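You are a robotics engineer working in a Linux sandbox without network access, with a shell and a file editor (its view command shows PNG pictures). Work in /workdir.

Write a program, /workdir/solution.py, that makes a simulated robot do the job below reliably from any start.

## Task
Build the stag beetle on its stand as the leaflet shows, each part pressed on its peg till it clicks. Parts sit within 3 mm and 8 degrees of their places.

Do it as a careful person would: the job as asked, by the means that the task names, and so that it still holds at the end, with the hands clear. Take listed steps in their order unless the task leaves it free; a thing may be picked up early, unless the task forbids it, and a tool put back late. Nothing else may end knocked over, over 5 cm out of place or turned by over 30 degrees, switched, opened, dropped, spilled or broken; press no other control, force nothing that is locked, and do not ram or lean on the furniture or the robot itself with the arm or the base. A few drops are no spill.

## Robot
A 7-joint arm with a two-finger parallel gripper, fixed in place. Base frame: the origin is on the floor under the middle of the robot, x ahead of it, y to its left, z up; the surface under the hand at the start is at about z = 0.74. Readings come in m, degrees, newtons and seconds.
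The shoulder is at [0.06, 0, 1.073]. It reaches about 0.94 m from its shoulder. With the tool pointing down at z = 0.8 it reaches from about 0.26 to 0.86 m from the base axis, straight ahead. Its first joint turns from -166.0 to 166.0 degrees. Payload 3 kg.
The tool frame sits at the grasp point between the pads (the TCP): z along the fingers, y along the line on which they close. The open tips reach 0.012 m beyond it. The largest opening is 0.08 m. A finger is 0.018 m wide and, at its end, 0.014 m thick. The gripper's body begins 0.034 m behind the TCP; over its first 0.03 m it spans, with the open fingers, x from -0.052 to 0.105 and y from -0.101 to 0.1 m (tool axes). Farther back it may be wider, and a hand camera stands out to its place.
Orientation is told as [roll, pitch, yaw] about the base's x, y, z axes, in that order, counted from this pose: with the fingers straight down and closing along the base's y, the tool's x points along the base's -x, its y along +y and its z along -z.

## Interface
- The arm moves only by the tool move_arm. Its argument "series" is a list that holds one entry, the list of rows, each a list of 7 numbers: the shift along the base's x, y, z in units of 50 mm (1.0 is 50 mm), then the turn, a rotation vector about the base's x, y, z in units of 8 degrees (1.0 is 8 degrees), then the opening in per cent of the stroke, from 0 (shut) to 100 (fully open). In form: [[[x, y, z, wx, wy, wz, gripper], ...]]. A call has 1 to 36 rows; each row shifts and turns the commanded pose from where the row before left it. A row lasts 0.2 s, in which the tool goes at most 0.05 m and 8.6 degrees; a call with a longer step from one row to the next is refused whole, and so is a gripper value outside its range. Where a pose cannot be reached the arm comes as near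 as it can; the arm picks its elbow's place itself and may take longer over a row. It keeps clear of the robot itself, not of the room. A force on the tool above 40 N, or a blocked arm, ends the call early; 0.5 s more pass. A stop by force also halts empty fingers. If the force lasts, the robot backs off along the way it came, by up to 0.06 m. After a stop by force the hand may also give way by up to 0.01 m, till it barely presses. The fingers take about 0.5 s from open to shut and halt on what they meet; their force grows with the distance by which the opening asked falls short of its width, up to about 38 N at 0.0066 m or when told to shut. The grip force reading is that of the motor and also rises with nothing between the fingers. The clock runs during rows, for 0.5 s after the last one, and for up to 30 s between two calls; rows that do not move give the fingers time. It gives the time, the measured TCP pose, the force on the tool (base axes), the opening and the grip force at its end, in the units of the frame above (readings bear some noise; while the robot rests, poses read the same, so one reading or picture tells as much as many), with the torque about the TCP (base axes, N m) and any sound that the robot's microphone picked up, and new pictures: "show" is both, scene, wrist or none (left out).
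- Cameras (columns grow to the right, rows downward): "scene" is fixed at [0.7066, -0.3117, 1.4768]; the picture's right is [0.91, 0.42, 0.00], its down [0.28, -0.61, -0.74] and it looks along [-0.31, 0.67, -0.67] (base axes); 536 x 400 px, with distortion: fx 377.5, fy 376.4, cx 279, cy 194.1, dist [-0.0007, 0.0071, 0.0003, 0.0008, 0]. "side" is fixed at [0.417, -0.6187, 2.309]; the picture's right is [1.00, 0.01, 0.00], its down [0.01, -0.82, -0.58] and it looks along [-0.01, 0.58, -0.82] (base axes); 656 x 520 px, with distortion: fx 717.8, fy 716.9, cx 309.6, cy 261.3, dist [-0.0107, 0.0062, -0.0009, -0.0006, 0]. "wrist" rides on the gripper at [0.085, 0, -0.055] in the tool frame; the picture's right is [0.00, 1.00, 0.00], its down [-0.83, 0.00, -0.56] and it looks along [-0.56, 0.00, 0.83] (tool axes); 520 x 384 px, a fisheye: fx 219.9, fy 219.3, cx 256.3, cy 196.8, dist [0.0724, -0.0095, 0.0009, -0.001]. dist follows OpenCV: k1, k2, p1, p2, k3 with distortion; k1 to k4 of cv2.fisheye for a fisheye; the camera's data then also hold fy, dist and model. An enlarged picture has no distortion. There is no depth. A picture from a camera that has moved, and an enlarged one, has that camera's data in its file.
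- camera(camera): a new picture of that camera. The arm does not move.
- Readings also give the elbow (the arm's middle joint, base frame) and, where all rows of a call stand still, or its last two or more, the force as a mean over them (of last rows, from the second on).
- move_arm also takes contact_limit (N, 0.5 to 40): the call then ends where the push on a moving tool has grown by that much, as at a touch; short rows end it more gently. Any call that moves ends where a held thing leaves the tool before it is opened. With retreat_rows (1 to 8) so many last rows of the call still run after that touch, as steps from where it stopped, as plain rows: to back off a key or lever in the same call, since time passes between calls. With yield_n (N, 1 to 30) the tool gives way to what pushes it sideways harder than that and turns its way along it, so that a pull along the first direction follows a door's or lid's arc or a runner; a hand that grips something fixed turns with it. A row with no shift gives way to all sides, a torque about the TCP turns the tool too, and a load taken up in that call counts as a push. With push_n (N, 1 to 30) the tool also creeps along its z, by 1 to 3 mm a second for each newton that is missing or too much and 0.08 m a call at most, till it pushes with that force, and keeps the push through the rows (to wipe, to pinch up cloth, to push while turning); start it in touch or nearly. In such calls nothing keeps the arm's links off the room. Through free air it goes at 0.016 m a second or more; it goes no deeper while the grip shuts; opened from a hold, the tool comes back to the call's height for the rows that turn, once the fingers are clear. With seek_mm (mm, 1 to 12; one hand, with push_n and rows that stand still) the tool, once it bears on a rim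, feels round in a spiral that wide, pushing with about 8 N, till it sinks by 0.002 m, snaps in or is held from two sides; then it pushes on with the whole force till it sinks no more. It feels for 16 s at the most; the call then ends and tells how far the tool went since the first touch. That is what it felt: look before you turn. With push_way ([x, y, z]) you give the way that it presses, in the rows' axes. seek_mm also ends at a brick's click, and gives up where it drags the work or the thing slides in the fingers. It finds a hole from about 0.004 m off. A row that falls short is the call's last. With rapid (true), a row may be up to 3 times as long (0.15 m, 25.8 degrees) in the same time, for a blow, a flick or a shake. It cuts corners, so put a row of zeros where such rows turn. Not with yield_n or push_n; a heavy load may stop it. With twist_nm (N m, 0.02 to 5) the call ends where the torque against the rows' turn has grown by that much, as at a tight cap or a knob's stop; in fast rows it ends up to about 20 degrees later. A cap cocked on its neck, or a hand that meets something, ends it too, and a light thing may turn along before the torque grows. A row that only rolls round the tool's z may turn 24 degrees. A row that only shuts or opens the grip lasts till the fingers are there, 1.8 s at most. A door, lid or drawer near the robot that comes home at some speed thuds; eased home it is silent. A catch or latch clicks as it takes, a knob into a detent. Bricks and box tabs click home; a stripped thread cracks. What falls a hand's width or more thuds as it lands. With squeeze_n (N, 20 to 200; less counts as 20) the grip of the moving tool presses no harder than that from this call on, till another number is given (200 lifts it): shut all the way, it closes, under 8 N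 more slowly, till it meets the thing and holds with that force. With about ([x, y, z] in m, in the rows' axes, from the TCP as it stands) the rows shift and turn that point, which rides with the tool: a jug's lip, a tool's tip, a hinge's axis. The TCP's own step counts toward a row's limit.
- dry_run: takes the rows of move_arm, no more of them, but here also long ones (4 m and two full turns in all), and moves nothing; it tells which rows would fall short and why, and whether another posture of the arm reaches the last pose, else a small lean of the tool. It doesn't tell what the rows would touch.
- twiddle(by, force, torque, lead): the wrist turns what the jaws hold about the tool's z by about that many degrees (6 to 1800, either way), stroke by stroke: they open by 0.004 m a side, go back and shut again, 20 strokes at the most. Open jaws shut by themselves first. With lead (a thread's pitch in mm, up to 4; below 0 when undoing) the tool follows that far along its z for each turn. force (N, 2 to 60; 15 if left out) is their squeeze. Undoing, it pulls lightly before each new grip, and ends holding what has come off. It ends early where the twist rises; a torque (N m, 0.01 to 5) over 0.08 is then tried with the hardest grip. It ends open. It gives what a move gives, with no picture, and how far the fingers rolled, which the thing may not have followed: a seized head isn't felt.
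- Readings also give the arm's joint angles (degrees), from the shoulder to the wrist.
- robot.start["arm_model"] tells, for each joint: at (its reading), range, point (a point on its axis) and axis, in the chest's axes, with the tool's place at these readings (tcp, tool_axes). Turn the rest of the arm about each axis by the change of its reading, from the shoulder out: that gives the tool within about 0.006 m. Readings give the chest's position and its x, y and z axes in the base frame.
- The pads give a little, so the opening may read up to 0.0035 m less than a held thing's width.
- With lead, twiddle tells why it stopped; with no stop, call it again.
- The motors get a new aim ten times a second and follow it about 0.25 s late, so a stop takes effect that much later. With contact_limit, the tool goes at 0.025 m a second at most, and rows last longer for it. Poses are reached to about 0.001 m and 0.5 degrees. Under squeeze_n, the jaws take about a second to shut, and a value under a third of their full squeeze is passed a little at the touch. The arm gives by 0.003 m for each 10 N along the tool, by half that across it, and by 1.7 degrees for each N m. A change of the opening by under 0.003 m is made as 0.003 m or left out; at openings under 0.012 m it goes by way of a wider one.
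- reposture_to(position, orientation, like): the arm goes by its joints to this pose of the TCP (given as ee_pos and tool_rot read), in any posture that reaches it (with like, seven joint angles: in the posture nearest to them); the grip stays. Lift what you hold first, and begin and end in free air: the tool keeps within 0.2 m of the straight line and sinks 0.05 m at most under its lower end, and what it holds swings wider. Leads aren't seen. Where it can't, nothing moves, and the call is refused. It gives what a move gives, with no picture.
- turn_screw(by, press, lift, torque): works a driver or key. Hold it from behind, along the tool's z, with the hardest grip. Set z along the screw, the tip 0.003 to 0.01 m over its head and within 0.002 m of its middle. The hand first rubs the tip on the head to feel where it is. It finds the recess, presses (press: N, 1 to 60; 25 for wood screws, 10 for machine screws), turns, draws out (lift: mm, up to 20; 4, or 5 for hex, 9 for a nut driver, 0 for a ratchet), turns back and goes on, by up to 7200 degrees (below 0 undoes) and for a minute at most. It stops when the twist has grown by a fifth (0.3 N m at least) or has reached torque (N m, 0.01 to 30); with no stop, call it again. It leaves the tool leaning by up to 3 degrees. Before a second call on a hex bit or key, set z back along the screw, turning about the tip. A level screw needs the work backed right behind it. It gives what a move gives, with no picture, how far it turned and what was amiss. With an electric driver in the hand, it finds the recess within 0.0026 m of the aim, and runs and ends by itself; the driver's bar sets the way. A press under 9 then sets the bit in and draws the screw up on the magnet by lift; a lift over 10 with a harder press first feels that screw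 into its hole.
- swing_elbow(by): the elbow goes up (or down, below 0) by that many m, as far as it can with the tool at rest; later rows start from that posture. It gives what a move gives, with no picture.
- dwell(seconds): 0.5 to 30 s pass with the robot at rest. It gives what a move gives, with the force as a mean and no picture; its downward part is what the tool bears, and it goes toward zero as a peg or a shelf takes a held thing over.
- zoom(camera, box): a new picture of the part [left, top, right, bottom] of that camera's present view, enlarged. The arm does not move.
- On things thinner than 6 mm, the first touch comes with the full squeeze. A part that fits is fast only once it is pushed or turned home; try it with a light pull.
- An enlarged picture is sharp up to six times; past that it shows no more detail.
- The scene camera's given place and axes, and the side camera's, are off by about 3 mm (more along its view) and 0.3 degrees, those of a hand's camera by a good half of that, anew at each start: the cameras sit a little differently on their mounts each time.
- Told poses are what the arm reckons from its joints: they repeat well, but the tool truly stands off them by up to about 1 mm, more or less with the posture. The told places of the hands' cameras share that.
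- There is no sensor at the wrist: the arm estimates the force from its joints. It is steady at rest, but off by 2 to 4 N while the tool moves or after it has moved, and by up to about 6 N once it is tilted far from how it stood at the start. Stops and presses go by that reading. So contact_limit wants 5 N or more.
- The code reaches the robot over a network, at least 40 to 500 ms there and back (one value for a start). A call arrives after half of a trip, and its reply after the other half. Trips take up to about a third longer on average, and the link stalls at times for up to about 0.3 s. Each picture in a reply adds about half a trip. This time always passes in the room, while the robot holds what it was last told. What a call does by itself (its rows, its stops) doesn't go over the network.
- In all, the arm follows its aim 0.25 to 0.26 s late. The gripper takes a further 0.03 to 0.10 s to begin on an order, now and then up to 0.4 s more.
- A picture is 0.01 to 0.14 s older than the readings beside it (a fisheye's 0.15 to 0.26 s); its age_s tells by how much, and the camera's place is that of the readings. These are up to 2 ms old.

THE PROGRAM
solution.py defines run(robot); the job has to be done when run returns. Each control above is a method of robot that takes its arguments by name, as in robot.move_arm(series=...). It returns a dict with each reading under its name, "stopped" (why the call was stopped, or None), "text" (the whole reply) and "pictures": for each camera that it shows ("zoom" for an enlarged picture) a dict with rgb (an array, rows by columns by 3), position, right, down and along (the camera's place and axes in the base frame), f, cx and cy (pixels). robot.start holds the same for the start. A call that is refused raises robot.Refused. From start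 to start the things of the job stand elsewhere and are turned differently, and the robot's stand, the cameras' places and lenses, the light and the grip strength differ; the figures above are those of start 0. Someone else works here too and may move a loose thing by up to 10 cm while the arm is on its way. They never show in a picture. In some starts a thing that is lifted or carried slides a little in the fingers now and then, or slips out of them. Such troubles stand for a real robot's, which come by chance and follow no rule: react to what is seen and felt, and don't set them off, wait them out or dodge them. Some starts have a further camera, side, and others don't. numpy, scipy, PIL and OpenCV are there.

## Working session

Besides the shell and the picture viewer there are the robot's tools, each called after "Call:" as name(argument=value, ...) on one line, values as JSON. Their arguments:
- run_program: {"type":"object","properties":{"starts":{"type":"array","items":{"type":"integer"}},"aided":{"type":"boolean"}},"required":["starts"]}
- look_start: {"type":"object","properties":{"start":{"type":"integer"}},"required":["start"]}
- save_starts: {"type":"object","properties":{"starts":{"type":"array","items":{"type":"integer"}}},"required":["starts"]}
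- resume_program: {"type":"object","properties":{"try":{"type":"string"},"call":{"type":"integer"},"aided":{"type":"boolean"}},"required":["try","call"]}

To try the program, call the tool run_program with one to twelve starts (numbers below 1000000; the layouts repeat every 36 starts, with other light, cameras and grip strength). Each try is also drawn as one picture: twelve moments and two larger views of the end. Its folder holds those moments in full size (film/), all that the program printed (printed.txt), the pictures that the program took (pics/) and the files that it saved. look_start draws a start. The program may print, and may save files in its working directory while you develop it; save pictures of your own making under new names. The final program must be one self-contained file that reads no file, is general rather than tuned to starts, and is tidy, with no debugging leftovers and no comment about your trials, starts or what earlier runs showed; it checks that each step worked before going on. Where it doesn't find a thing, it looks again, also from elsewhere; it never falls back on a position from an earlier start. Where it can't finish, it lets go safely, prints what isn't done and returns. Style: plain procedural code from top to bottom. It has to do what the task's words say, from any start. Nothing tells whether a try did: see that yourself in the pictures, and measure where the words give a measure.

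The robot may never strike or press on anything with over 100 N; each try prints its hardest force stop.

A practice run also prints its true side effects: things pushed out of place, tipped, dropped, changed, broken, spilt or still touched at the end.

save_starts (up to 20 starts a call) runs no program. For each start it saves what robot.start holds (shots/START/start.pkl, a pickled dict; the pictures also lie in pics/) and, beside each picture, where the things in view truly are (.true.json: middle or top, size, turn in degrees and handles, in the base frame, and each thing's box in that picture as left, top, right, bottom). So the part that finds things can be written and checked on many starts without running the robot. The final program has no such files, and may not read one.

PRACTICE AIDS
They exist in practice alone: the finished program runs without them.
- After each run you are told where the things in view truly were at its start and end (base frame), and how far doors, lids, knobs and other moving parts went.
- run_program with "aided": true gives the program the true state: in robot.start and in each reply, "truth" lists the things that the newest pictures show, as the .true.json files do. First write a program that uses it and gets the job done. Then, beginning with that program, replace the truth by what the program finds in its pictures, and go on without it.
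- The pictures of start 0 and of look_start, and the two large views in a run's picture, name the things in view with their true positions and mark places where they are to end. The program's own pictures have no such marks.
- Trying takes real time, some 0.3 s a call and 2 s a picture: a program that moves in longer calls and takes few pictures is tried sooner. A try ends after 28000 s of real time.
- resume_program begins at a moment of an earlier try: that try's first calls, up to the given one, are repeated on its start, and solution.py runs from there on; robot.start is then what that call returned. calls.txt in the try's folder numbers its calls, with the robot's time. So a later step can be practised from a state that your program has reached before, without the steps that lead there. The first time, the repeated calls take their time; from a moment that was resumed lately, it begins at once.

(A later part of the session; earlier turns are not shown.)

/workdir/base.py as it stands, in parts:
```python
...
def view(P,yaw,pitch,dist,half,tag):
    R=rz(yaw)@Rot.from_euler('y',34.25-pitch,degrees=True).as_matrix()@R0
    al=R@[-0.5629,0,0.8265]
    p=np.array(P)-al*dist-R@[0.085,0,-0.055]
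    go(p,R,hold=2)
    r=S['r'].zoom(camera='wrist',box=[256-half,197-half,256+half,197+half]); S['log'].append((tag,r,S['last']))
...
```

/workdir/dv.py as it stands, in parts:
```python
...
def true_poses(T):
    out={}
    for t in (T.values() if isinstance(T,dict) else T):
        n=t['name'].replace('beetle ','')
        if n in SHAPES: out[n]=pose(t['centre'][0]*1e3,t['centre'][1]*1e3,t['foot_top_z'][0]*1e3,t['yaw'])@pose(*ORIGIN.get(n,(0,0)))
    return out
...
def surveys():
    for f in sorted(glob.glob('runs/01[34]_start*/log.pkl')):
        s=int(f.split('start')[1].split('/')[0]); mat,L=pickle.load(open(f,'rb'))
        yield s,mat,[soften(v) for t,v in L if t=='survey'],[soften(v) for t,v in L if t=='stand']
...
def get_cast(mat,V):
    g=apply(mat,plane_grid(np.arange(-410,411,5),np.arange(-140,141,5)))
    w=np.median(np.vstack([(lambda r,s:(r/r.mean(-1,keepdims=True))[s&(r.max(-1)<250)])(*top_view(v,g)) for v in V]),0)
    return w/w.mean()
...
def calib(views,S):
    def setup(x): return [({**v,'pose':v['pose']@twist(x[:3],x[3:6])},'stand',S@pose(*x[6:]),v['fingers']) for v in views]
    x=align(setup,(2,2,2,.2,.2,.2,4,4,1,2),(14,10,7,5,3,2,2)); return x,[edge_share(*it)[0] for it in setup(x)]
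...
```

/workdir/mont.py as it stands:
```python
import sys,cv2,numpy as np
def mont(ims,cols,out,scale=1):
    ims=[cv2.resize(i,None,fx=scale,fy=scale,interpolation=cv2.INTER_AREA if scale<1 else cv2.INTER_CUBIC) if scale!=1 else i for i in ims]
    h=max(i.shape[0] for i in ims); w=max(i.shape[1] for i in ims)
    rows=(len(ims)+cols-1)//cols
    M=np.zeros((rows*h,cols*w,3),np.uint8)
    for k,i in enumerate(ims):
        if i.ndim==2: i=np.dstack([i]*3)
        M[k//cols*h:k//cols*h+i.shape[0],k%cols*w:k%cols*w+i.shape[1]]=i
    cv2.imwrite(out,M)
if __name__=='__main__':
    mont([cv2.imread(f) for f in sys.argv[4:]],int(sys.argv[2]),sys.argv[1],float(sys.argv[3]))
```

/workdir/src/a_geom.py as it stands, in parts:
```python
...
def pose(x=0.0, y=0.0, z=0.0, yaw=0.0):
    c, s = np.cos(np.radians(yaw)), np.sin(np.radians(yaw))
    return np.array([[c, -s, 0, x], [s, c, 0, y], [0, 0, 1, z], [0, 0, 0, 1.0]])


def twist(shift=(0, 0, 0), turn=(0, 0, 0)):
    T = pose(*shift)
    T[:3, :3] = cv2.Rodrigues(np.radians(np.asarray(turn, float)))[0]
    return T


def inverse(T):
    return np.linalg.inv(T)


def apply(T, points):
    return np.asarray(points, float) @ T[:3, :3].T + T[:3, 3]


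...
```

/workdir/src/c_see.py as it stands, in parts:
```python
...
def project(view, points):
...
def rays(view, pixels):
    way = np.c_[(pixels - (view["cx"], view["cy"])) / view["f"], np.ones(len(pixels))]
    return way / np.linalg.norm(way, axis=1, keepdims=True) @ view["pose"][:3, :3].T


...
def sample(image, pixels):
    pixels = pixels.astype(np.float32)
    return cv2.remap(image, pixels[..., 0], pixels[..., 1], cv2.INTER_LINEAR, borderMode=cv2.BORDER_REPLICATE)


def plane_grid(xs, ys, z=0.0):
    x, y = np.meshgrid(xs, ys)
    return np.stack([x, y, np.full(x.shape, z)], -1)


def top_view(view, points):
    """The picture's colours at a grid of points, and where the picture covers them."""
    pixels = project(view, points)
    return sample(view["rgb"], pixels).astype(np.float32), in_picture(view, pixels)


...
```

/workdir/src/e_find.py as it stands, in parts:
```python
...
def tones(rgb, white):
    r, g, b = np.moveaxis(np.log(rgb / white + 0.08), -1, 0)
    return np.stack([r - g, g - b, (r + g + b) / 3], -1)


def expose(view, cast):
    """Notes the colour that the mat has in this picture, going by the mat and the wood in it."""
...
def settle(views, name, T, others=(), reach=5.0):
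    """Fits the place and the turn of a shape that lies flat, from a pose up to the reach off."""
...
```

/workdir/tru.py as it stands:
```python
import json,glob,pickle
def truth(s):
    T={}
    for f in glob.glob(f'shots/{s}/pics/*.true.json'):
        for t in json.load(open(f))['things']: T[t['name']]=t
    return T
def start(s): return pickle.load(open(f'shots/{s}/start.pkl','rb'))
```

```bash
cd /workdir && cat src/e_find.py src/f_survey.py ex4.py dv.py
```

```text
# ---------------------------------------------------------------- recognising parts

# Log of red over green, log of green over blue and log brightness, against the mat; then the hue's tolerance.
PAINTS = {"black": (0.09, 0.01, -1.0, 0.1), "brown": (0.19, 0.05, -0.75, 0.07), "rust": (0.42, 0.11, -0.85, 0.11),
          "wood": (0.26, 0.3, -0.3, 0.07), "amber": (0.25, 0.48, -0.22, 0.1), "yellow": (0.17, 0.56, -0.1, 0.14),
          "red": (0.78, 0.04, -0.55, 0.2), "blue": (-0.22, -0.43, -0.45, 0.17), "green": (-0.43, 0.4, -0.65, 0.18),
          "white": (0.08, 0.02, -0.1, 0.1), "label": (0.15, 0.5, -0.1, 0.16)}
# The darkness of the words STAG BEETLE, in cells 1 mm wide and 2 mm high.
LETTERING = ["26353447351482115433411265461472332732332562447100273230",
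             "26762149113568149113311176472482401934100560038000193400",
             "34363148225117526435611175373472242832411561047224273240"]


def tones(rgb, white):
    r, g, b = np.moveaxis(np.log(rgb / white + 0.08), -1, 0)
    return np.stack([r - g, g - b, (r + g + b) / 3], -1)


def expose(view, cast):
    """Notes the colour that the mat has in this picture, going by the mat and the wood in it."""
    rgb = cv2.resize(view["rgb"], None, fx=0.2, fy=0.2, interpolation=cv2.INTER_AREA).reshape(-1, 3)
    view["white"] = cast * np.percentile(rgb.mean(1), 80)
    for _ in range(2):
        t = tones(rgb, view["white"])
        level = np.r_[t[(abs(t[:, :2]) < 0.045).all(1), 2] - 0.08,
                      t[(abs(t[:, :2] - PAINTS["wood"][:2]) < 0.07).all(1), 2] + 0.28]
        if len(level) > 100:
            view["white"] = view["white"] * np.exp(np.percentile(level, 60))


def likeness(t, colour):
    hue_a, hue_b, light, tolerance = PAINTS[colour]
    hue = ((t[..., 0] - hue_a) ** 2 + (t[..., 1] - hue_b) ** 2) / tolerance ** 2
    alike = np.exp(-0.5 * hue - 0.5 * (np.maximum(abs(t[..., 2] - light) - 0.2, 0) / 0.25) ** 2)
    glare = 0.8 * (t[..., 2] > 0.17) if colour == "label" else 0
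    return np.maximum(alike, glare)


def middle_of(name):
    return (SURFACES[name].max(0) + SURFACES[name].min(0)) / 2


def radius_of(name):
    return np.linalg.norm(SURFACES[name] - middle_of(name), axis=1).max()


def painted_points(view, name, T, others=()):
    """For each colour of the shape, pixels well inside its visible patches."""
    pixels = project(view, apply(T, SURFACES[name]))
    low, high = pixels.min(0).clip(0, 2000), pixels.max(0).clip(1, 2000)
    step = max(np.sqrt(np.prod(high - low)) / 90, 0.5)
    grid = plane_grid(np.arange(low[0], high[0] + step, step), np.arange(low[1], high[1] + step, step))[..., :2]
    depth, colours = first_hit(view, grid.reshape(-1, 2), [(name, T)])
    colours[first_hit(view, grid.reshape(-1, 2), others)[0] < depth] = ""
    patches = {}
    for colour in sorted(set(colours) & set(PAINTS)):
        patch = (colours.reshape(grid.shape[:2]) == colour) & in_picture(view, grid)
        inside = grid[cv2.erode(patch.astype(np.uint8), np.ones((3, 3)), borderValue=0) > 0]
        if len(inside) > 3:
            patches[colour] = inside
    return patches


def edge_share(view, name, T, others=()):
    """The share of the outline that lies on edges, and the length of outline in view, in mm."""
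    scale = view["f"] / np.linalg.norm(apply(T, middle_of(name)) - view["pose"][:3, 3])
    slack = max(0.55 * scale, 1.0)
    points, _, edges, ok = nearest_edges(view, name, T, others, np.ceil(2 * slack))
    miss = np.linalg.norm(project(view, apply(T, points)) - edges, axis=1)
    return (ok * np.exp(-0.5 * (miss / slack) ** 2)).sum() / max(len(ok), 1), 3 * len(ok) / scale


def agreement(view, name, T, others=()):
    """How well the picture shows the shape at this pose, from 0 to 1."""
    paint = [likeness(tones(sample(view["rgb"], pixels[None, ::len(pixels) // 500 + 1]), view["white"]), colour).mean()
             for colour, pixels in painted_points(view, name, T, others).items()]
    if not paint:
        return 0.0
    return edge_share(view, name, T, others)[0] * np.sqrt(np.mean(np.minimum(np.array(paint) / 0.6, 1)))


def settle(views, name, T, others=(), reach=5.0):
    """Fits the place and the turn of a shape that lies flat, from a pose up to the reach off."""
    middle = pose(*middle_of(name))
    scale = views[0]["f"] / np.linalg.norm(apply(T, middle[:3, 3]) - views[0]["pose"][:3, 3])

    def moved(x):
        return T @ middle @ pose(x[0], x[1], 0, x[2]) @ inverse(middle)

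    radii = np.round(np.geomspace(max(reach * scale, 3), 2, 5))
    return moved(align(lambda x: [(v, name, moved(x), [*others, *v["fingers"]]) for v in views], (reach,) * 3, radii))


def template(name):
    """The top view as marks: (channel, weight, x, y), where a channel is a colour or an edge's direction."""
    middle = middle_of(name)
    view = {"pose": pose(*middle + (0, 0, 1000)) @ DOWN, "f": 2000.0, "cx": 300, "cy": 300,
            "rgb": np.zeros((600, 600, 3))}
    points, normals = outline(view, name, np.eye(4))
    picked = np.linspace(0, len(points) - 1, 44).astype(int)
    marks = [(np.degrees(np.arctan2(ny, -nx)), 0.5 / 44, *(p - middle)[:2])
             for p, (nx, ny) in zip(points[picked], normals[picked])]
    patches = painted_points(view, name, np.eye(4))
    for colour, pixels in patches.items():
        n = int(np.clip(np.sqrt(len(pixels)) / 2, 6, 18))
        picked = np.random.default_rng(0).choice(len(pixels), n)
        marks += [(colour, 0.5 / len(patches) / n, (300 - u) / 2, (v - 300) / 2) for u, v in pixels[picked]]
    return marks


TEMPLATES = {name: template(name) for name in ["stand"] + ORDER}


def channels(view, points):
    """Maps of each colour's likeness and each edge direction, at every second point of a 1 mm grid."""
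    rgb, seen = top_view(view, points)
    seen &= ~np.isfinite(first_hit(view, project(view, points[::4, ::4]).reshape(-1, 2), view["fingers"])[0]).reshape(
        points[::4, ::4].shape[:2]).repeat(4, 0).repeat(4, 1)[:len(seen), :seen.shape[1]]
    t = tones(cv2.GaussianBlur(rgb, (0, 0), 0.7), view["white"]).astype(np.float32)
    maps = {colour: cv2.dilate(likeness(t, colour) * seen, np.ones((3, 3))) for colour in PAINTS}
    gx, gy = (cv2.Sobel(t * np.float32([1.5, 1.5, 1]), -1, *d) / 8 for d in ((1, 0), (0, 1)))
    xx, yy, xy = (gx * gx).sum(-1), (gy * gy).sum(-1), (gx * gy).sum(-1)
    strength, direction = np.clip(np.sqrt(xx + yy) / 0.08 - 0.2, 0, 1) * seen, np.arctan2(2 * xy, xx - yy)
    for k in range(12):
        fits = np.exp(6 * (np.cos(direction - np.radians(30 * k)) - 1))
        maps[k] = cv2.dilate((strength * fits).astype(np.float32), np.ones((4, 4)))
    return {key: np.pad((image[::2, ::2] * 255).astype(np.uint16), 70) for key, image in maps.items()}


def candidates(view, mat, names):
    """For each name, the few (score, pose) at which its top view fits the picture best."""
    height, width = view["rgb"].shape[:2]
    way, eye = rays(view, np.array([(0, 0), (width, 0), (0, height), (width, height)])), view["pose"][:3, 3]
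    ground = apply(inverse(mat), eye + way * ((mat[2, 3] - eye[2]) / np.minimum(way[:, 2], -0.3))[:, None])[:, :2]
    low, high = np.maximum(ground.min(0), (-680, -230)), np.minimum(ground.max(0), (680, 280))
    found, maps = {name: [] for name in names}, {}
    if (high - low < 20).any():
        return found
    for name in names:
        level = {"stand": 37, "name plate": 12}.get(name, 18 if name in MIDDLE_PARTS else 7)
        grid = plane_grid(np.arange(low[0], high[0]), np.arange(low[1], high[1]), level)
        if level not in maps:
            maps[level] = channels(view, apply(mat, grid))
        grid = grid[::2, ::2]
        rows, columns = grid.shape[:2]
        peaks = []
        for yaw in range(0, 360, 5 if radius_of(name) > 45 else 8):
            total = np.zeros((rows, columns), np.uint16)
            spots = 70 + np.round(apply(pose(yaw=yaw), [(*m[2:], 0) for m in TEMPLATES[name]]) / 2).astype(int)
            for (key, weight, _, _), (u, v, _) in zip(TEMPLATES[name], spots):
                key = key if key in PAINTS else round((key + yaw) / 15) % 12
                total += maps[level][key][v:v + rows, u:u + columns] * round(weight * 220)
            for _ in range(2):
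                _, score, _, (u, v) = cv2.minMaxLoc(total)
                peaks.append((score / 255 / 220, *grid[v, u, :2], yaw))
                cv2.circle(total, (u, v), 10, 0, -1)
        kept = []
        for peak in sorted(peaks, reverse=True):
            if len(kept) < 4 and all(np.hypot(*np.subtract(peak, k)[1:3]) > 15 or abs(wrap(peak[3] - k[3])) > 25
                                     for k in kept):
                kept.append(peak)
        found[name] = [(score, mat @ pose(x, y, 0, yaw) @ pose(*-middle_of(name)[:2])) for score, x, y, yaw in kept]
    return found


def lettering_match(view, T):
    """How well the name plate's words read the right way up at this pose, from -1 to 1."""
    label = top_view(view, apply(T, plane_grid(np.arange(-30, 30, 0.25), np.arange(5, -5, -0.25), 15)))[0]
    words = np.array([[int(c) for c in row] for row in LETTERING], np.float32).repeat(8, 0).repeat(4, 1)
    return cv2.matchTemplate(cv2.GaussianBlur(-label.sum(-1), (0, 0), 1.5), words, cv2.TM_CCOEFF_NORMED).max()


def overlap(name, T, other, U):
    """Whether two things would lie in the same place."""
    if np.linalg.norm(apply(T, middle_of(name)) - apply(U, middle_of(other))) > radius_of(name) + radius_of(other):
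        return False
    a, b = ({*map(tuple, apply(V, SURFACES[n])[:, :2] // 3)} for n, V in ((name, T), (other, U)))
    return len(a & b) > 0.4 * min(len(a), len(b))


def recognise(views, mat, names, known):
    """The poses of those named things that the pictures show, apart from where the known things lie."""
    rough = {name: [] for name in names}
    for view in views:
        for name, found in candidates(view, mat, names).items():
            rough[name] += [(score, T, view) for score, T in found]
    rated = []
    for name in names:
        free = [c for c in rough[name] if not any(overlap(name, c[1], *thing) for thing in known.items())]
        for _, T, view in sorted(free, key=lambda c: -c[0])[:8]:
            T = settle([view], name, T)
            rated.append((agreement(view, name, T, view["fingers"]), name, T))
    poses = {}
    for score, name, T in sorted(rated, key=lambda r: -r[0]):
        if score > 0.45 and name not in poses and not any(overlap(name, T, *thing) for thing in poses.items()):
            poses[name] = T
    return poses


# ---------------------------------------------------------------- getting to know the table

def begin(robot):
    """The job's state, with a cautious guess of the room that holds until the room is measured."""
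    job = {"robot": robot, "poses": {}, "fitted": [], "held": None, "correction": np.eye(4), "cast": np.ones(3),
           "opening": 80.0, "wall": 250.0, "mat": find_mat(robot.start["pictures"])}
    note(job, robot.start)
    job["aim"] = job["tool"]
    job["lens"] = view_of(robot.start["pictures"]["wrist"])
    job["mount"] = inverse(job["tool"]) @ job["lens"]["pose"]
    x, z, _ = plane_grid(np.arange(-800, 801, 15), np.arange(0, 321, 15)).reshape(-1, 3).T
    beside = plane_grid(np.r_[-700:-470:20, 480:701:20], np.arange(-160, 200, 20), 200).reshape(-1, 3)
    job["room"] = apply(job["mat"], np.vstack([np.c_[x, 160 + 0.27 * z, z], beside]))
    return job


def overview(job, y=35):
    """Pictures from high above, all along the table."""
    side = np.sign(apply(inverse(job["mat"]), job["tool"][:3, 3])[0]) or 1
    views = [look_at(job, apply(job["mat"], (side * x, y, 0)), 235, 400, yaw_of(job["mat"]) + 180)
             for x in (510, 350, 180, 0, -180, -350, -510)]
    return [view for view in views if view]


def colour_cast(views, mat):
    """The mat's hue under this light."""
    grid = apply(mat, plane_grid(np.arange(-410, 411, 5), np.arange(-140, 141, 5)))
    colours = np.vstack([rgb[seen & (rgb.max(-1) < 250)] for rgb, seen in (top_view(view, grid) for view in views)])
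    return np.median(colours / (colours.mean(1, keepdims=True) + 1e-6), axis=0)


def calibrate(job):
    """Finds how the camera really sits on the hand, and the table's height, from pictures of the bare stand."""
    stand = job["poses"]["stand"]
    views = [look_at(job, apply(stand, (0, 30, DECK)), 55, 190, yaw_of(stand) + turn, slant)
             for turn, slant in ((160, 32), (90, 0), (90, 38), (20, 32))]
    views = [view for view in views if view]
    if len(views) < 3:
        return False
    stand = settle(views, "stand", stand, reach=8)

    def setup(x):
        return [({**view, "pose": view["pose"] @ twist(x[:3], x[3:6])}, "stand", stand @ pose(*x[6:]), view["fingers"])
                for view in views]

    x = align(setup, (2, 2, 3, 0.2, 0.2, 0.2, 4, 4, 1, 2), (24, 18, 14, 10, 7, 5, 3, 2, 2))
    if min(edge_share(*item)[0] for item in setup(x)) < 0.5:
        return False
    job["correction"] = job["correction"] @ twist(x[:3], x[3:6])
    job["poses"]["stand"] = stand @ pose(*x[6:])
    job["mat"][2, 3] = job["poses"]["stand"][2, 3]
    return True
import pickle
def run(robot):
    job=begin(robot); V=overview(job); job["cast"]=colour_cast(V,job["mat"])
    for v in V: expose(v,job["cast"])
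    job["poses"]=recognise(V,job["mat"],["stand"],{}); print(calibrate(job))
    for v in V: v["pose"]=v["pose"]@job["correction"]
    job["poses"].update(recognise(V,job["mat"],ORDER,job["poses"])); print(len(job["poses"]))
    r=apply(inverse(job["mat"]),job["room"]); job["room"]=job["room"][(r[:,2]<199)|(r[:,2]>201)|(abs(r[:,0])>530)]
    L={}
    for n,T in sorted(job["poses"].items(),key=lambda t:apply(inverse(job["mat"]),t[1][:3,3])[0]):
        c=apply(T,middle_of(n)); x,y,_=apply(inverse(job["mat"]),c)
        if abs(x)>410 or y>140 or n.startswith("left") and n[5:] not in ("jaw","feeler","wing case") or n=="stand": continue
        r=radius_of(n); az=np.degrees(np.arctan2(c[1],c[0]-60)); L[n]=(T,[])
        for dy,sl in ((0,0),(-80,48),(-20,50),(45,48),(110,48),(175,45)):
            if sl and n not in MIDDLE_PARTS and dy in (-20,110): continue
            v=look_at(job,c,r*1.08,max(165,r*3.6),az+dy,sl)
            if v: v.pop("soft"); L[n][1].append(v)
    print({n:len(v[1]) for n,v in L.items()},robot.dwell(seconds=.5)["joint angles"])
    pickle.dump(L,open("log.pkl","wb"))
import glob,pickle,time,sys,os
for f in sorted(glob.glob('/workdir/src/[a-z]_*.py')): exec(compile(open(f).read(),f,'exec'))
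from mont import mont
import tru
ORIGIN={'right front leg':(-33.6,-32),'right middle leg':(-45.3,24),'right hind leg':(-30.4,48.4),'right feeler':(-12.5,-14.7),'right jaw':(-7.3,-32.5),'right wing':(-56,18),'right wing case':(-49.5,-9.5),'abdomen':(0,5.1),'head':(0,-8.7),'neck shield':(0,1.3)}
for k,v in list(ORIGIN.items()):
    if k.startswith('right'): ORIGIN['left'+k[5:]]=(-v[0],v[1])
def true_poses(T):
    out={}
    for t in (T.values() if isinstance(T,dict) else T):
        n=t['name'].replace('beetle ','')
        if n in SHAPES: out[n]=pose(t['centre'][0]*1e3,t['centre'][1]*1e3,t['foot_top_z'][0]*1e3,t['yaw'])@pose(*ORIGIN.get(n,(0,0)))
    return out
def soften(v):
    v['soft']=np.sqrt(cv2.GaussianBlur(v['rgb'].astype(np.float32),(0,0),0.8)+25); return v
def surveys():
    for f in sorted(glob.glob('runs/01[34]_start*/log.pkl')):
        s=int(f.split('start')[1].split('/')[0]); mat,L=pickle.load(open(f,'rb'))
        yield s,mat,[soften(v) for t,v in L if t=='survey'],[soften(v) for t,v in L if t=='stand']
def draw(v,scene,others=None,im=None,col=(255,255,0)):
    im=np.ascontiguousarray(v['rgb'][:,:,::-1]).copy() if im is None else im
    for n,T in scene:
        P,N=outline(v,n,T,[o for o in (scene if others is None else others) if o[1] is not T]+v.get('fingers',[]))
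        for p in project(v,apply(T,P)): cv2.circle(im,(int(p[0]*16),int(p[1]*16)),10,col,-1,cv2.LINE_AA,4)
    return im
def get_cast(mat,V):
    g=apply(mat,plane_grid(np.arange(-410,411,5),np.arange(-140,141,5)))
    w=np.median(np.vstack([(lambda r,s:(r/r.mean(-1,keepdims=True))[s&(r.max(-1)<250)])(*top_view(v,g)) for v in V]),0)
    return w/w.mean()
def crop(v,n,T,size=220,others=[],text=''):
    px=project(v,apply(T,SURFACES[n])); c=(px.max(0)+px.min(0))/2; h=max(np.ptp(px,axis=0))/2*1.25; k=size/2/h
    M=np.array([[k,0,size/2-k*c[0]],[0,k,size/2-k*c[1]]]); im=cv2.warpAffine(np.ascontiguousarray(v['rgb'][:,:,::-1]),M,(size,size),flags=cv2.INTER_CUBIC)
    P,N=outline(v,n,T,list(others)+v.get('fingers',[]))
    for p in project(v,apply(T,P))*k+M[:,2]: cv2.circle(im,(int(p[0]*16),int(p[1]*16)),12,(255,255,0),-1,cv2.LINE_AA,4)
    cv2.putText(im,text,(2,12),0,.42,(0,0,255)); return im
def calib(views,S):
    def setup(x): return [({**v,'pose':v['pose']@twist(x[:3],x[3:6])},'stand',S@pose(*x[6:]),v['fingers']) for v in views]
    x=align(setup,(2,2,2,.2,.2,.2,4,4,1,2),(14,10,7,5,3,2,2)); return x,[edge_share(*it)[0] for it in setup(x)]
def oldsets(name):
    out=[]
    for f in ('cal7.pkl','cal7b.pkl','cal16.pkl'):
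        L,T,x=pickle.load(open(f,'rb')); P=true_poses(T)
        if name not in P: continue
        V=[]
        for l in L:
            if l[0].replace('beetle ','')==name:
                v=view_of(l[1]['pictures']['zoom']); v['pose']=v['pose']@twist(x[:3],x[3:6]); v['fingers']=[]
                if in_picture(v,project(v,apply(P[name],middle_of(name))),60): V.append(v)
        if V: out.append((V,raised(P[name],x[9]-740)))
    return out
```

View /workdir/start0/pics/000_scene.png

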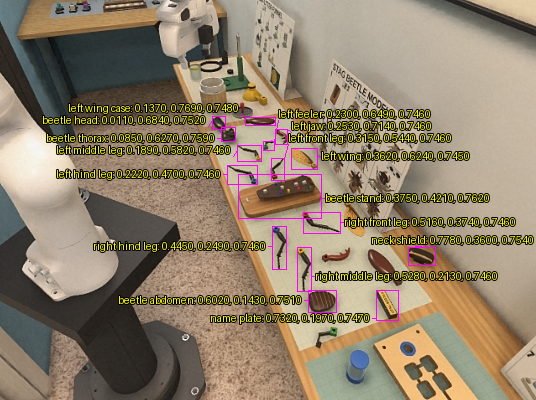

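```bash
cd /workdir && cat t3.py mont.py tru.py; ls runs | tail -30; ls runs/014_start35 runs/014_start35/pics | head -60; cat shots/35/pics/000_scene.true.json | head -80
```

```text
exec(open('dv.py').read())
out={}
for s,mat,V,_ in surveys():
    if len(sys.argv)>1 and str(s) not in sys.argv[1:]: continue
    P=true_poses(tru.truth(s)); cast=get_cast(mat,V); t=time.time(); H=[]
    for i,v in enumerate(V):
        expose(v,cast)
        for n,cs in candidates(v,mat,['stand']+ORDER).items():
            H+=[(n,i,sc,T) for sc,T in cs]
    t1=time.time()-t; R=[]
    for n in ['stand']+ORDER:
        for _,i,sc,T in sorted([h for h in H if h[0]==n],key=lambda h:-h[2])[:6]:
            T2=settle([V[i]],n,T); R.append((n,i,sc,T2,agreement(V[i],n,T2,V[i]['fingers'])))
    out[s]=R; line=[]
    for n in ['stand']+ORDER:
        r=[x for x in R if x[0]==n]; ref=P.get(n,max(r,key=lambda x:x[4])[3])
        good=[np.linalg.norm(apply(x[3],middle_of(n))-apply(ref,middle_of(n)))<5 and abs(wrap(yaw_of(x[3])-yaw_of(ref)))<8 for x in r]
        f=lambda k,g:int(100*max([x[k] for x,a in zip(r,good) if a==g]+[0]))
        line.append(f"{''.join(w[:2] for w in n.split())} {f(2,True)}/{f(2,False)} {f(4,True)}/{f(4,False)}")
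    print(s,round(t1),round(time.time()-t),' | '.join(line),flush=True)
ims=[]
for s,mat,V,_ in surveys():
    if s in out:
        for v in V: expose(v,get_cast(mat,V))
        P=true_poses(tru.truth(s))
        for n in ('neck shield','name plate','left jaw','left wing','left wing case','thorax'):
            x=max([x for x in out[s] if x[0]==n],key=lambda x:x[4]); d=inverse(P[n])@x[3]
            ims.append(crop(V[x[1]],n,x[3],260,text=f'{s} {x[4]:.2f} {d[:2,3].round()} {yaw_of(d):.0f}'))
mont(ims,6,'v/a.png')
import sys,cv2,numpy as np
def mont(ims,cols,out,scale=1):
    ims=[cv2.resize(i,None,fx=scale,fy=scale,interpolation=cv2.INTER_AREA if scale<1 else cv2.INTER_CUBIC) if scale!=1 else i for i in ims]
    h=max(i.shape[0] for i in ims); w=max(i.shape[1] for i in ims)
    rows=(len(ims)+cols-1)//cols
    M=np.zeros((rows*h,cols*w,3),np.uint8)
    for k,i in enumerate(ims):
        if i.ndim==2: i=np.dstack([i]*3)
        M[k//cols*h:k//cols*h+i.shape[0],k%cols*w:k%cols*w+i.shape[1]]=i
    cv2.imwrite(out,M)
if __name__=='__main__':
    mont([cv2.imread(f) for f in sys.argv[4:]],int(sys.argv[2]),sys.argv[1],float(sys.argv[3]))
import json,glob,pickle
def truth(s):
    T={}
    for f in glob.glob(f'shots/{s}/pics/*.true.json'):
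        for t in json.load(open(f))['things']: T[t['name']]=t
    return T
def start(s): return pickle.load(open(f'shots/{s}/start.pkl','rb'))
002_start1
004_start7
005_start7
006_start7
007_start7
008_start16
009_start7
010_start7
011_start7
012_start7
013_start24
013_start35
014_start0
014_start1
014_start13
014_start23
014_start25
014_start27
014_start31
014_start34
015_start28
015_start33
{"time_s": 0.0, "things": [{"name": "beetle stand", "centre": [0.623, 0.108, 0.762], "size": [0.11, 0.225, 0.045], "yaw": -89.0, "tilt": 0, "foot_top_z": [0.74, 0.785], "box": [240, 175, 331, 234]}, {"name": "beetle abdomen", "centre": [0.619, -0.229, 0.751], "size": [0.048, 0.059, 0.022], "yaw": -128.0, "tilt": 0, "foot_top_z": [0.74, 0.762], "box": [373, 277, 404, 298]}, {"name": "beetle thorax", "centre": [0.613, 0.488, 0.759], "size": [0.056, 0.048, 0.039], "yaw": -160.0, "tilt": 0, "foot_top_z": [0.74, 0.779], "box": [196, 132, 217, 148]}, {"name": "neck shield", "centre": [0.84, -0.168, 0.754], "size": [0.061, 0.031, 0.027], "yaw": -82.0, "tilt": 0, "foot_top_z": [0.74, 0.767], "box": [419, 216, 445, 235]}, {"name": "beetle head", "centre": [0.547, 0.607, 0.752], "size": [0.078, 0.036, 0.024], "yaw": -8.0, "tilt": 0, "foot_top_z": [0.74, 0.764], "box": [157, 125, 182, 139]}, {"name": "name plate", "centre": [0.535, -0.287, 0.747], "size": [0.064, 0.018, 0.015], "yaw": -52.0, "tilt": 0, "foot_top_z": [0.74, 0.755], "box": [362, 320, 399, 340]}, {"name": "left front leg", "centre": [0.669, 0.275, 0.746], "size": [0.08, 0.079, 0.012], "yaw": -88.0, "tilt": 0, "foot_top_z": [0.74, 0.752], "box": [255, 158, 266, 182]}, {"name": "left middle leg", "centre": [0.545, 0.379, 0.746], "size": [0.104, 0.06, 0.012], "yaw": -87.0, "tilt": 0, "foot_top_z": [0.74, 0.752], "box": [186, 163, 225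, 174]}, {"name": "left hind leg", "centre": [0.54, 0.275, 0.746], "size": [0.076, 0.108, 0.012], "yaw": -120.0, "tilt": 0, "foot_top_z": [0.74, 0.752], "box": [202, 179, 245, 194]}, {"name": "left jaw", "centre": [0.798, 0.427, 0.746], "size": [0.03, 0.081, 0.012], "yaw": -61.0, "tilt": 0, "foot_top_z": [0.74, 0.752], "box": [263, 127, 276, 141]}, {"name": "left feeler", "centre": [0.676, 0.379, 0.746], "size": [0.039, 0.046, 0.011], "yaw": -98.0, "tilt": 0, "foot_top_z": [0.74, 0.751], "box": [238, 147, 250, 158]}, {"name": "left wing", "centre": [0.763, 0.297, 0.745], "size": [0.125, 0.049, 0.011], "yaw": -87.0, "tilt": 0, "foot_top_z": [0.74, 0.751], "box": [269, 146, 305, 163]}, {"name": "left wing case", "centre": [0.738, 0.554, 0.748], "size": [0.112, 0.041, 0.016], "yaw": 88.0, "tilt": 0, "foot_top_z": [0.74, 0.756], "box": [222, 113, 240, 131]}, {"name": "right front leg", "centre": [0.677, -0.023, 0.746], "size": [0.08, 0.079, 0.012], "yaw": -178.0, "tilt": 0, "foot_top_z": [0.74, 0.752], "box": [329, 208, 343, 242]}, {"name": "right middle leg", "centre": [0.576, -0.11, 0.746], "size": [0.104, 0.06, 0.012], "yaw": -81.0, "tilt": 0, "foot_top_z": [0.74, 0.752], "box": [318, 244, 345, 287]}, {"name": "right hind leg", "centre": [0.542, -0.031, 0.746], "size": [0.076, 0.108, 0.012], "yaw": -54.0, "tilt": 0, "foot_top_z": [0.74, 0.752], "box": [285, 229, 308, 274]}]}ls: cannot access 'runs/014_start35': No such file or directory
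ls: cannot access 'runs/014_start35/pics': No such file or directory
```

```bash
cd /workdir && cat > t5.py <<'E'
exec(open('dv.py').read())
for s,mat,V,_ in surveys():
    if str(s) in sys.argv[1:]:
        print(s,len(V),[v['rgb'].shape for v in V],[apply(inverse(mat),v['pose'][:3,3]).round() for v in V],V[0]['f'])
        mont([v['rgb'][:,:,::-1] for v in V],3,'v/a.png',0.75)
E
python3 t5.py 35
```

```text
35 7 [(520, 520, 3), (520, 520, 3), (520, 520, 3), (520, 520, 3), (520, 520, 3), (520, 520, 3), (520, 520, 3)] [array([-368., -110.,  364.]), array([-352.,  -20.,  413.]), array([-200.,  -38.,  413.]), array([ 15., -37., 414.]), array([200., -38., 413.]), array([400., -38., 414.]), array([480., -26., 413.])] 314.0
```

View /workdir/v/a.png

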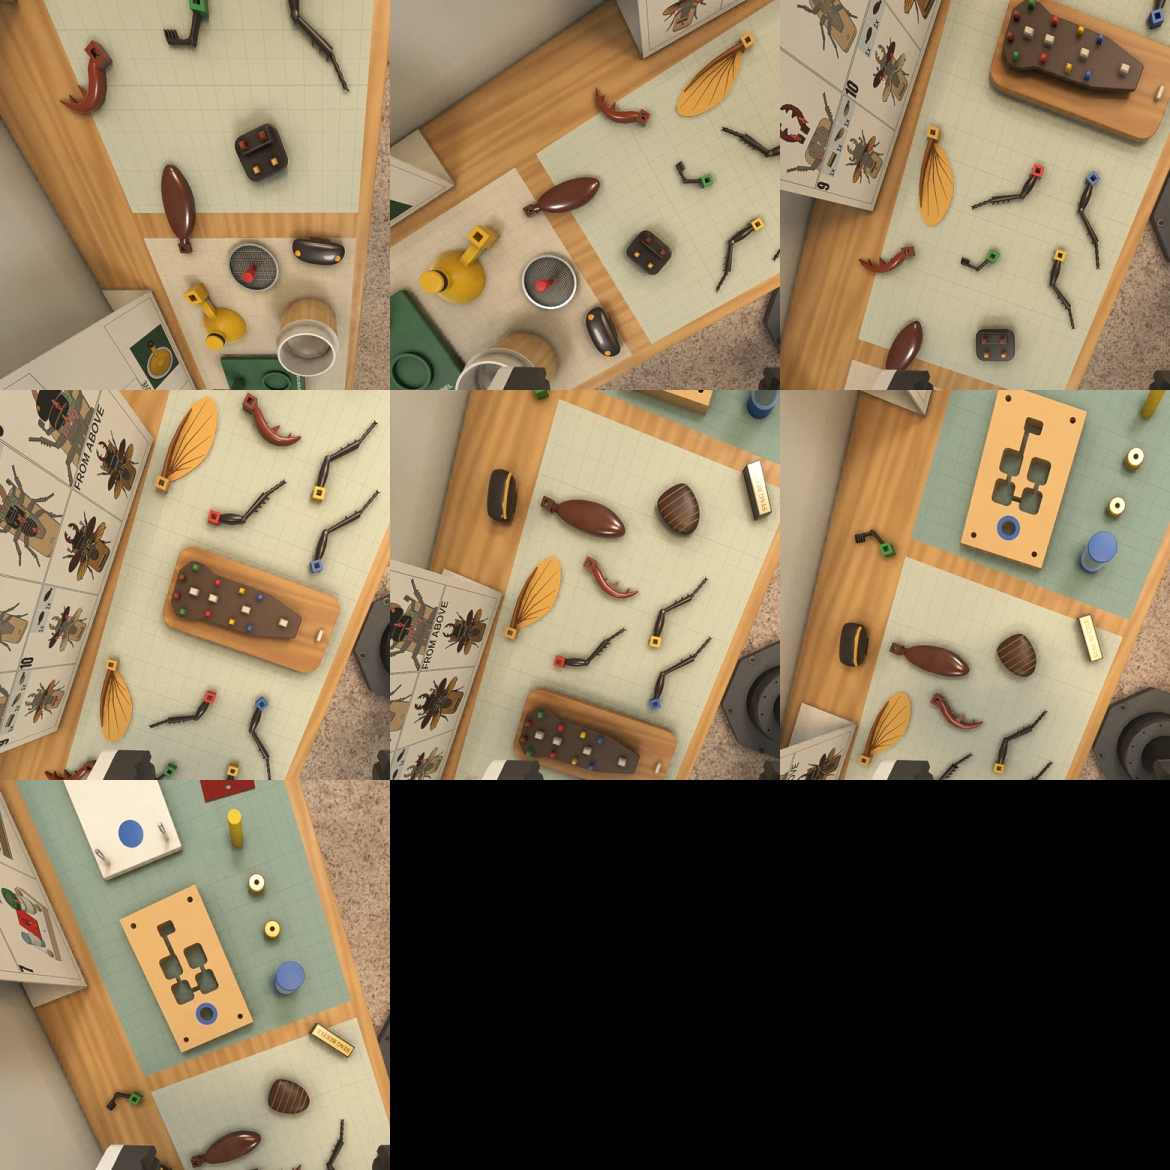

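```bash
cd /workdir && cat > t6.py <<'E'
exec(open('dv.py').read())
def mean5(a): return cv2.blur(a,(7,7))
def heights_in(view,others,mat):
    pixels=plane_grid(np.arange(0,view['rgb'].shape[1],2),np.arange(0,view['rgb'].shape[0],2))[...,:2]
    way=rays(view,pixels.reshape(-1,2)).reshape(*pixels.shape[:2],3); eye=view['pose'][:3,3]
    def detail(img): return img-mean5(img)
    a=detail(sample(view['soft'],pixels)); aa=mean5((a*a).sum(-1))
    levels=np.arange(-6,170,2.0); S=[]
    corners=(np.array([0,0,-1,-1]),np.array([0,-1,0,-1]))
    for z in levels:
        pts=eye+way[corners]*((mat[2,3]+z-eye[2])/way[corners][:,2])[:,None]
        tot=0;n=0
        for o in others:
            H=cv2.getPerspectiveTransform((pixels[corners]/2).astype(np.float32),project(o,pts).astype(np.float32))
            w=cv2.warpPerspective(o['soft'],H,pixels.shape[1::-1],flags=cv2.INTER_LINEAR|cv2.WARP_INVERSE_MAP)
            seen=cv2.erode((w[...,0]>4).astype(np.uint8),np.ones((13,13)))
            b=detail(w); c=2*mean5((a*b).sum(-1))/(aa+mean5((b*b).sum(-1))+0.05)
            tot=tot+c*seen;n=n+seen
        S.append(tot/np.maximum(n,1)*np.where(n>1,1,0.9))
    S=np.array(S); k=S.argmax(0); best=S.max(0)
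    rival=np.where(abs(levels[:,None,None]-levels[k])>10,S,-1).max(0)
    ok=(best>0.6)&(best-rival>0.12)
    pts=eye+way*((mat[2,3]+levels[k]-eye[2])/way[...,2])[...,None]
    return pts,ok,levels[k]
ims=[]
for s,mat,V,SV in surveys():
    if str(s) not in sys.argv[1:]: continue
    P=true_poses(tru.truth(s)); x,_=calib(SV,settle(SV,'stand',P['stand'],reach=8))
    for v in V: v['pose']=v['pose']@twist(x[:3],x[3:6])
    t=time.time(); cloud=[]
    for v in V:
        near=[o for o in V if o is not v and np.linalg.norm((o['pose']-v['pose'])[:3,3])<260]
        pts,ok,z=heights_in(v,near,mat); cloud.append(apply(inverse(mat),pts[ok]))
    print(time.time()-t)
    C=np.vstack(cloud); C=C[np.argsort(C[:,2])]
    im=np.zeros((480,1400,3),np.uint8); col=cv2.applyColorMap((np.clip(C[:,2]/150,0,1)*255).astype(np.uint8)[:,None],cv2.COLORMAP_TURBO)[:,0]
    u=(C[:,0]+700).astype(int); w=(280-C[:,1]).astype(int); m=(u>=0)&(u<1399)&(w>=0)&(w<479)
    for du in (0,1):
        for dv in (0,1): im[w[m]+dv,u[m]+du]=col[m]
    ims.append(im)
mont(ims,1,'v/a.png')
E
python3 t6.py 35 24
```

```text
3.870811939239502
4.485216856002808
```

View /workdir/v/a.png

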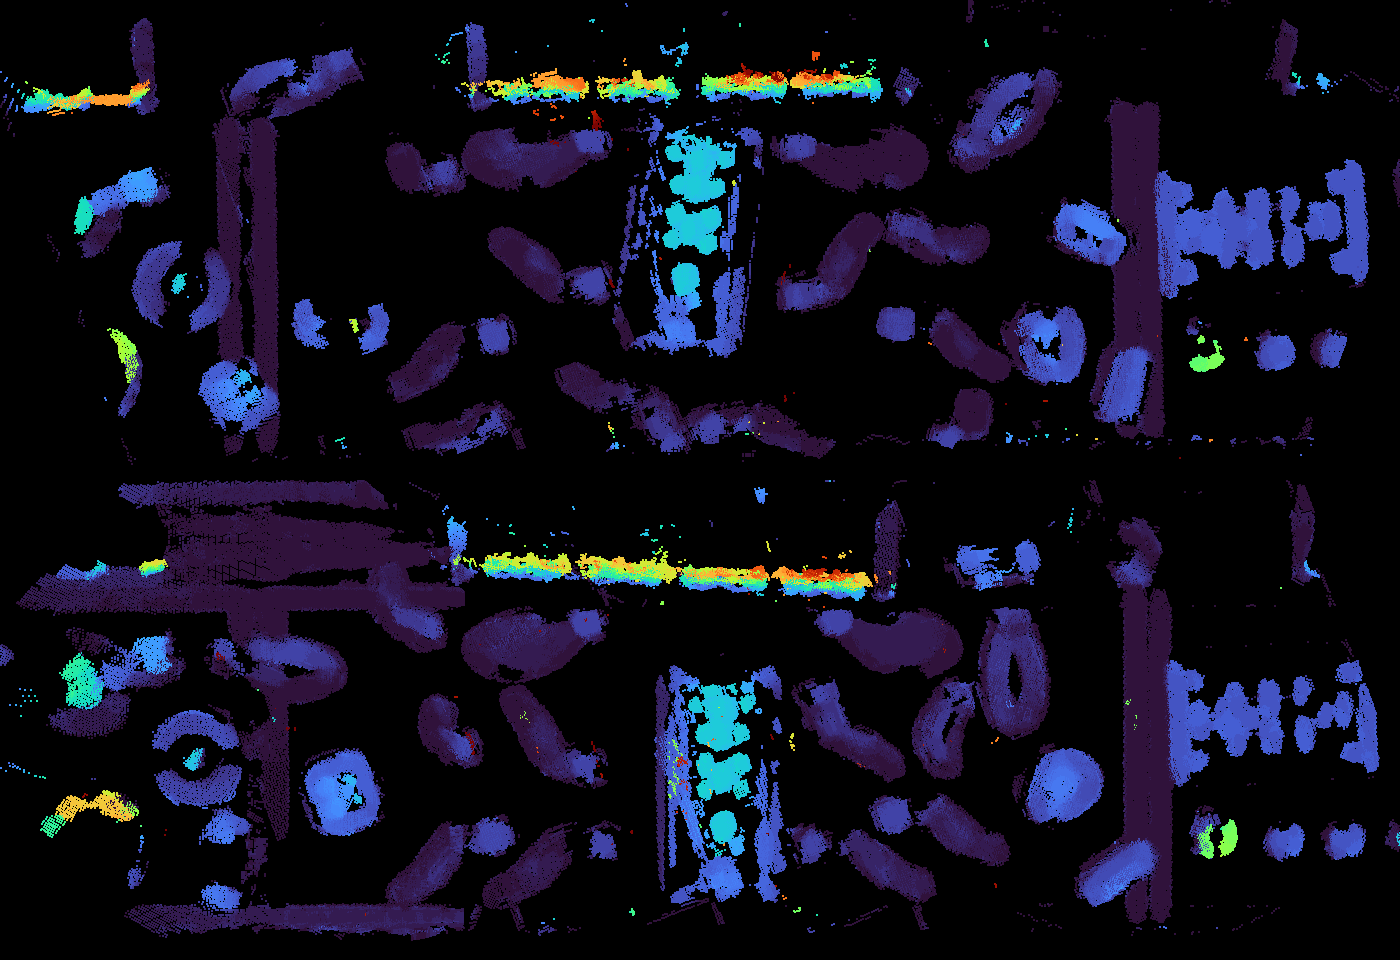

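```bash
cd /workdir && cat > t7.py <<'E'
exec(open('dv.py').read())
import os
from scipy.ndimage import median_filter, grey_closing
if not os.path.exists('sv.pkl'):
    D={}
    for s,mat,V,SV in surveys():
        P=true_poses(tru.truth(s)); S=settle(SV,'stand',P['stand'],reach=8); x,_=calib(SV,S); cast=get_cast(mat,V)
        for v in V: v['pose']=v['pose']@twist(x[:3],x[3:6]); expose(v,cast); v.pop('soft')
        mat[2,3]=(S@pose(*x[6:]))[2,3]; D[s]=(mat,V,S@pose(*x[6:]))
    pickle.dump(D,open('sv.pkl','wb'))
D=pickle.load(open('sv.pkl','rb')); ims=[]
for s,(mat,V,S) in D.items():
    xs,ys=np.arange(-700,701,2),np.arange(130,300,1.0)
    grid=apply(mat,plane_grid(xs,ys)); bare=np.zeros(grid.shape[:2],bool); show=np.zeros(grid.shape,np.uint8); near=np.full(grid.shape[:2],1e9)
    for v in V:
        rgb,seen=top_view(v,grid); t=tones(rgb,v['white'])
        wood=seen&(t[...,0]>0.14)&(t[...,1]>0.15)
        wood=cv2.morphologyEx(wood.astype(np.uint8),cv2.MORPH_OPEN,np.ones((3,3)))
        n,lab=cv2.connectedComponents(wood)
        keep=[k for k in range(1,n) if (lab[(ys>158)&(ys<172)]==k).any(0).sum()>25]
        bare|=np.isin(lab,keep)
        d=np.linalg.norm(grid-v['pose'][:3,3],axis=-1)+1e8*~seen; show[d<near]=rgb[d<near]; near=np.minimum(near,d)
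    foot=np.where(bare,ys[:,None],0).max(0)
    im=cv2.resize(show[::-1,:,::-1],None,fx=2,fy=1).copy()
    for x,f in zip(xs,foot): cv2.circle(im,(int(x+700),int(299-f)),1,(255,0,0),-1)
    cv2.putText(im,str(s),(2,12),0,.42,(0,0,255)); ims.append(im)
mont(ims,1,'v/a.png',0.9)
E
python3 t7.py
```

```text
(no output)
```

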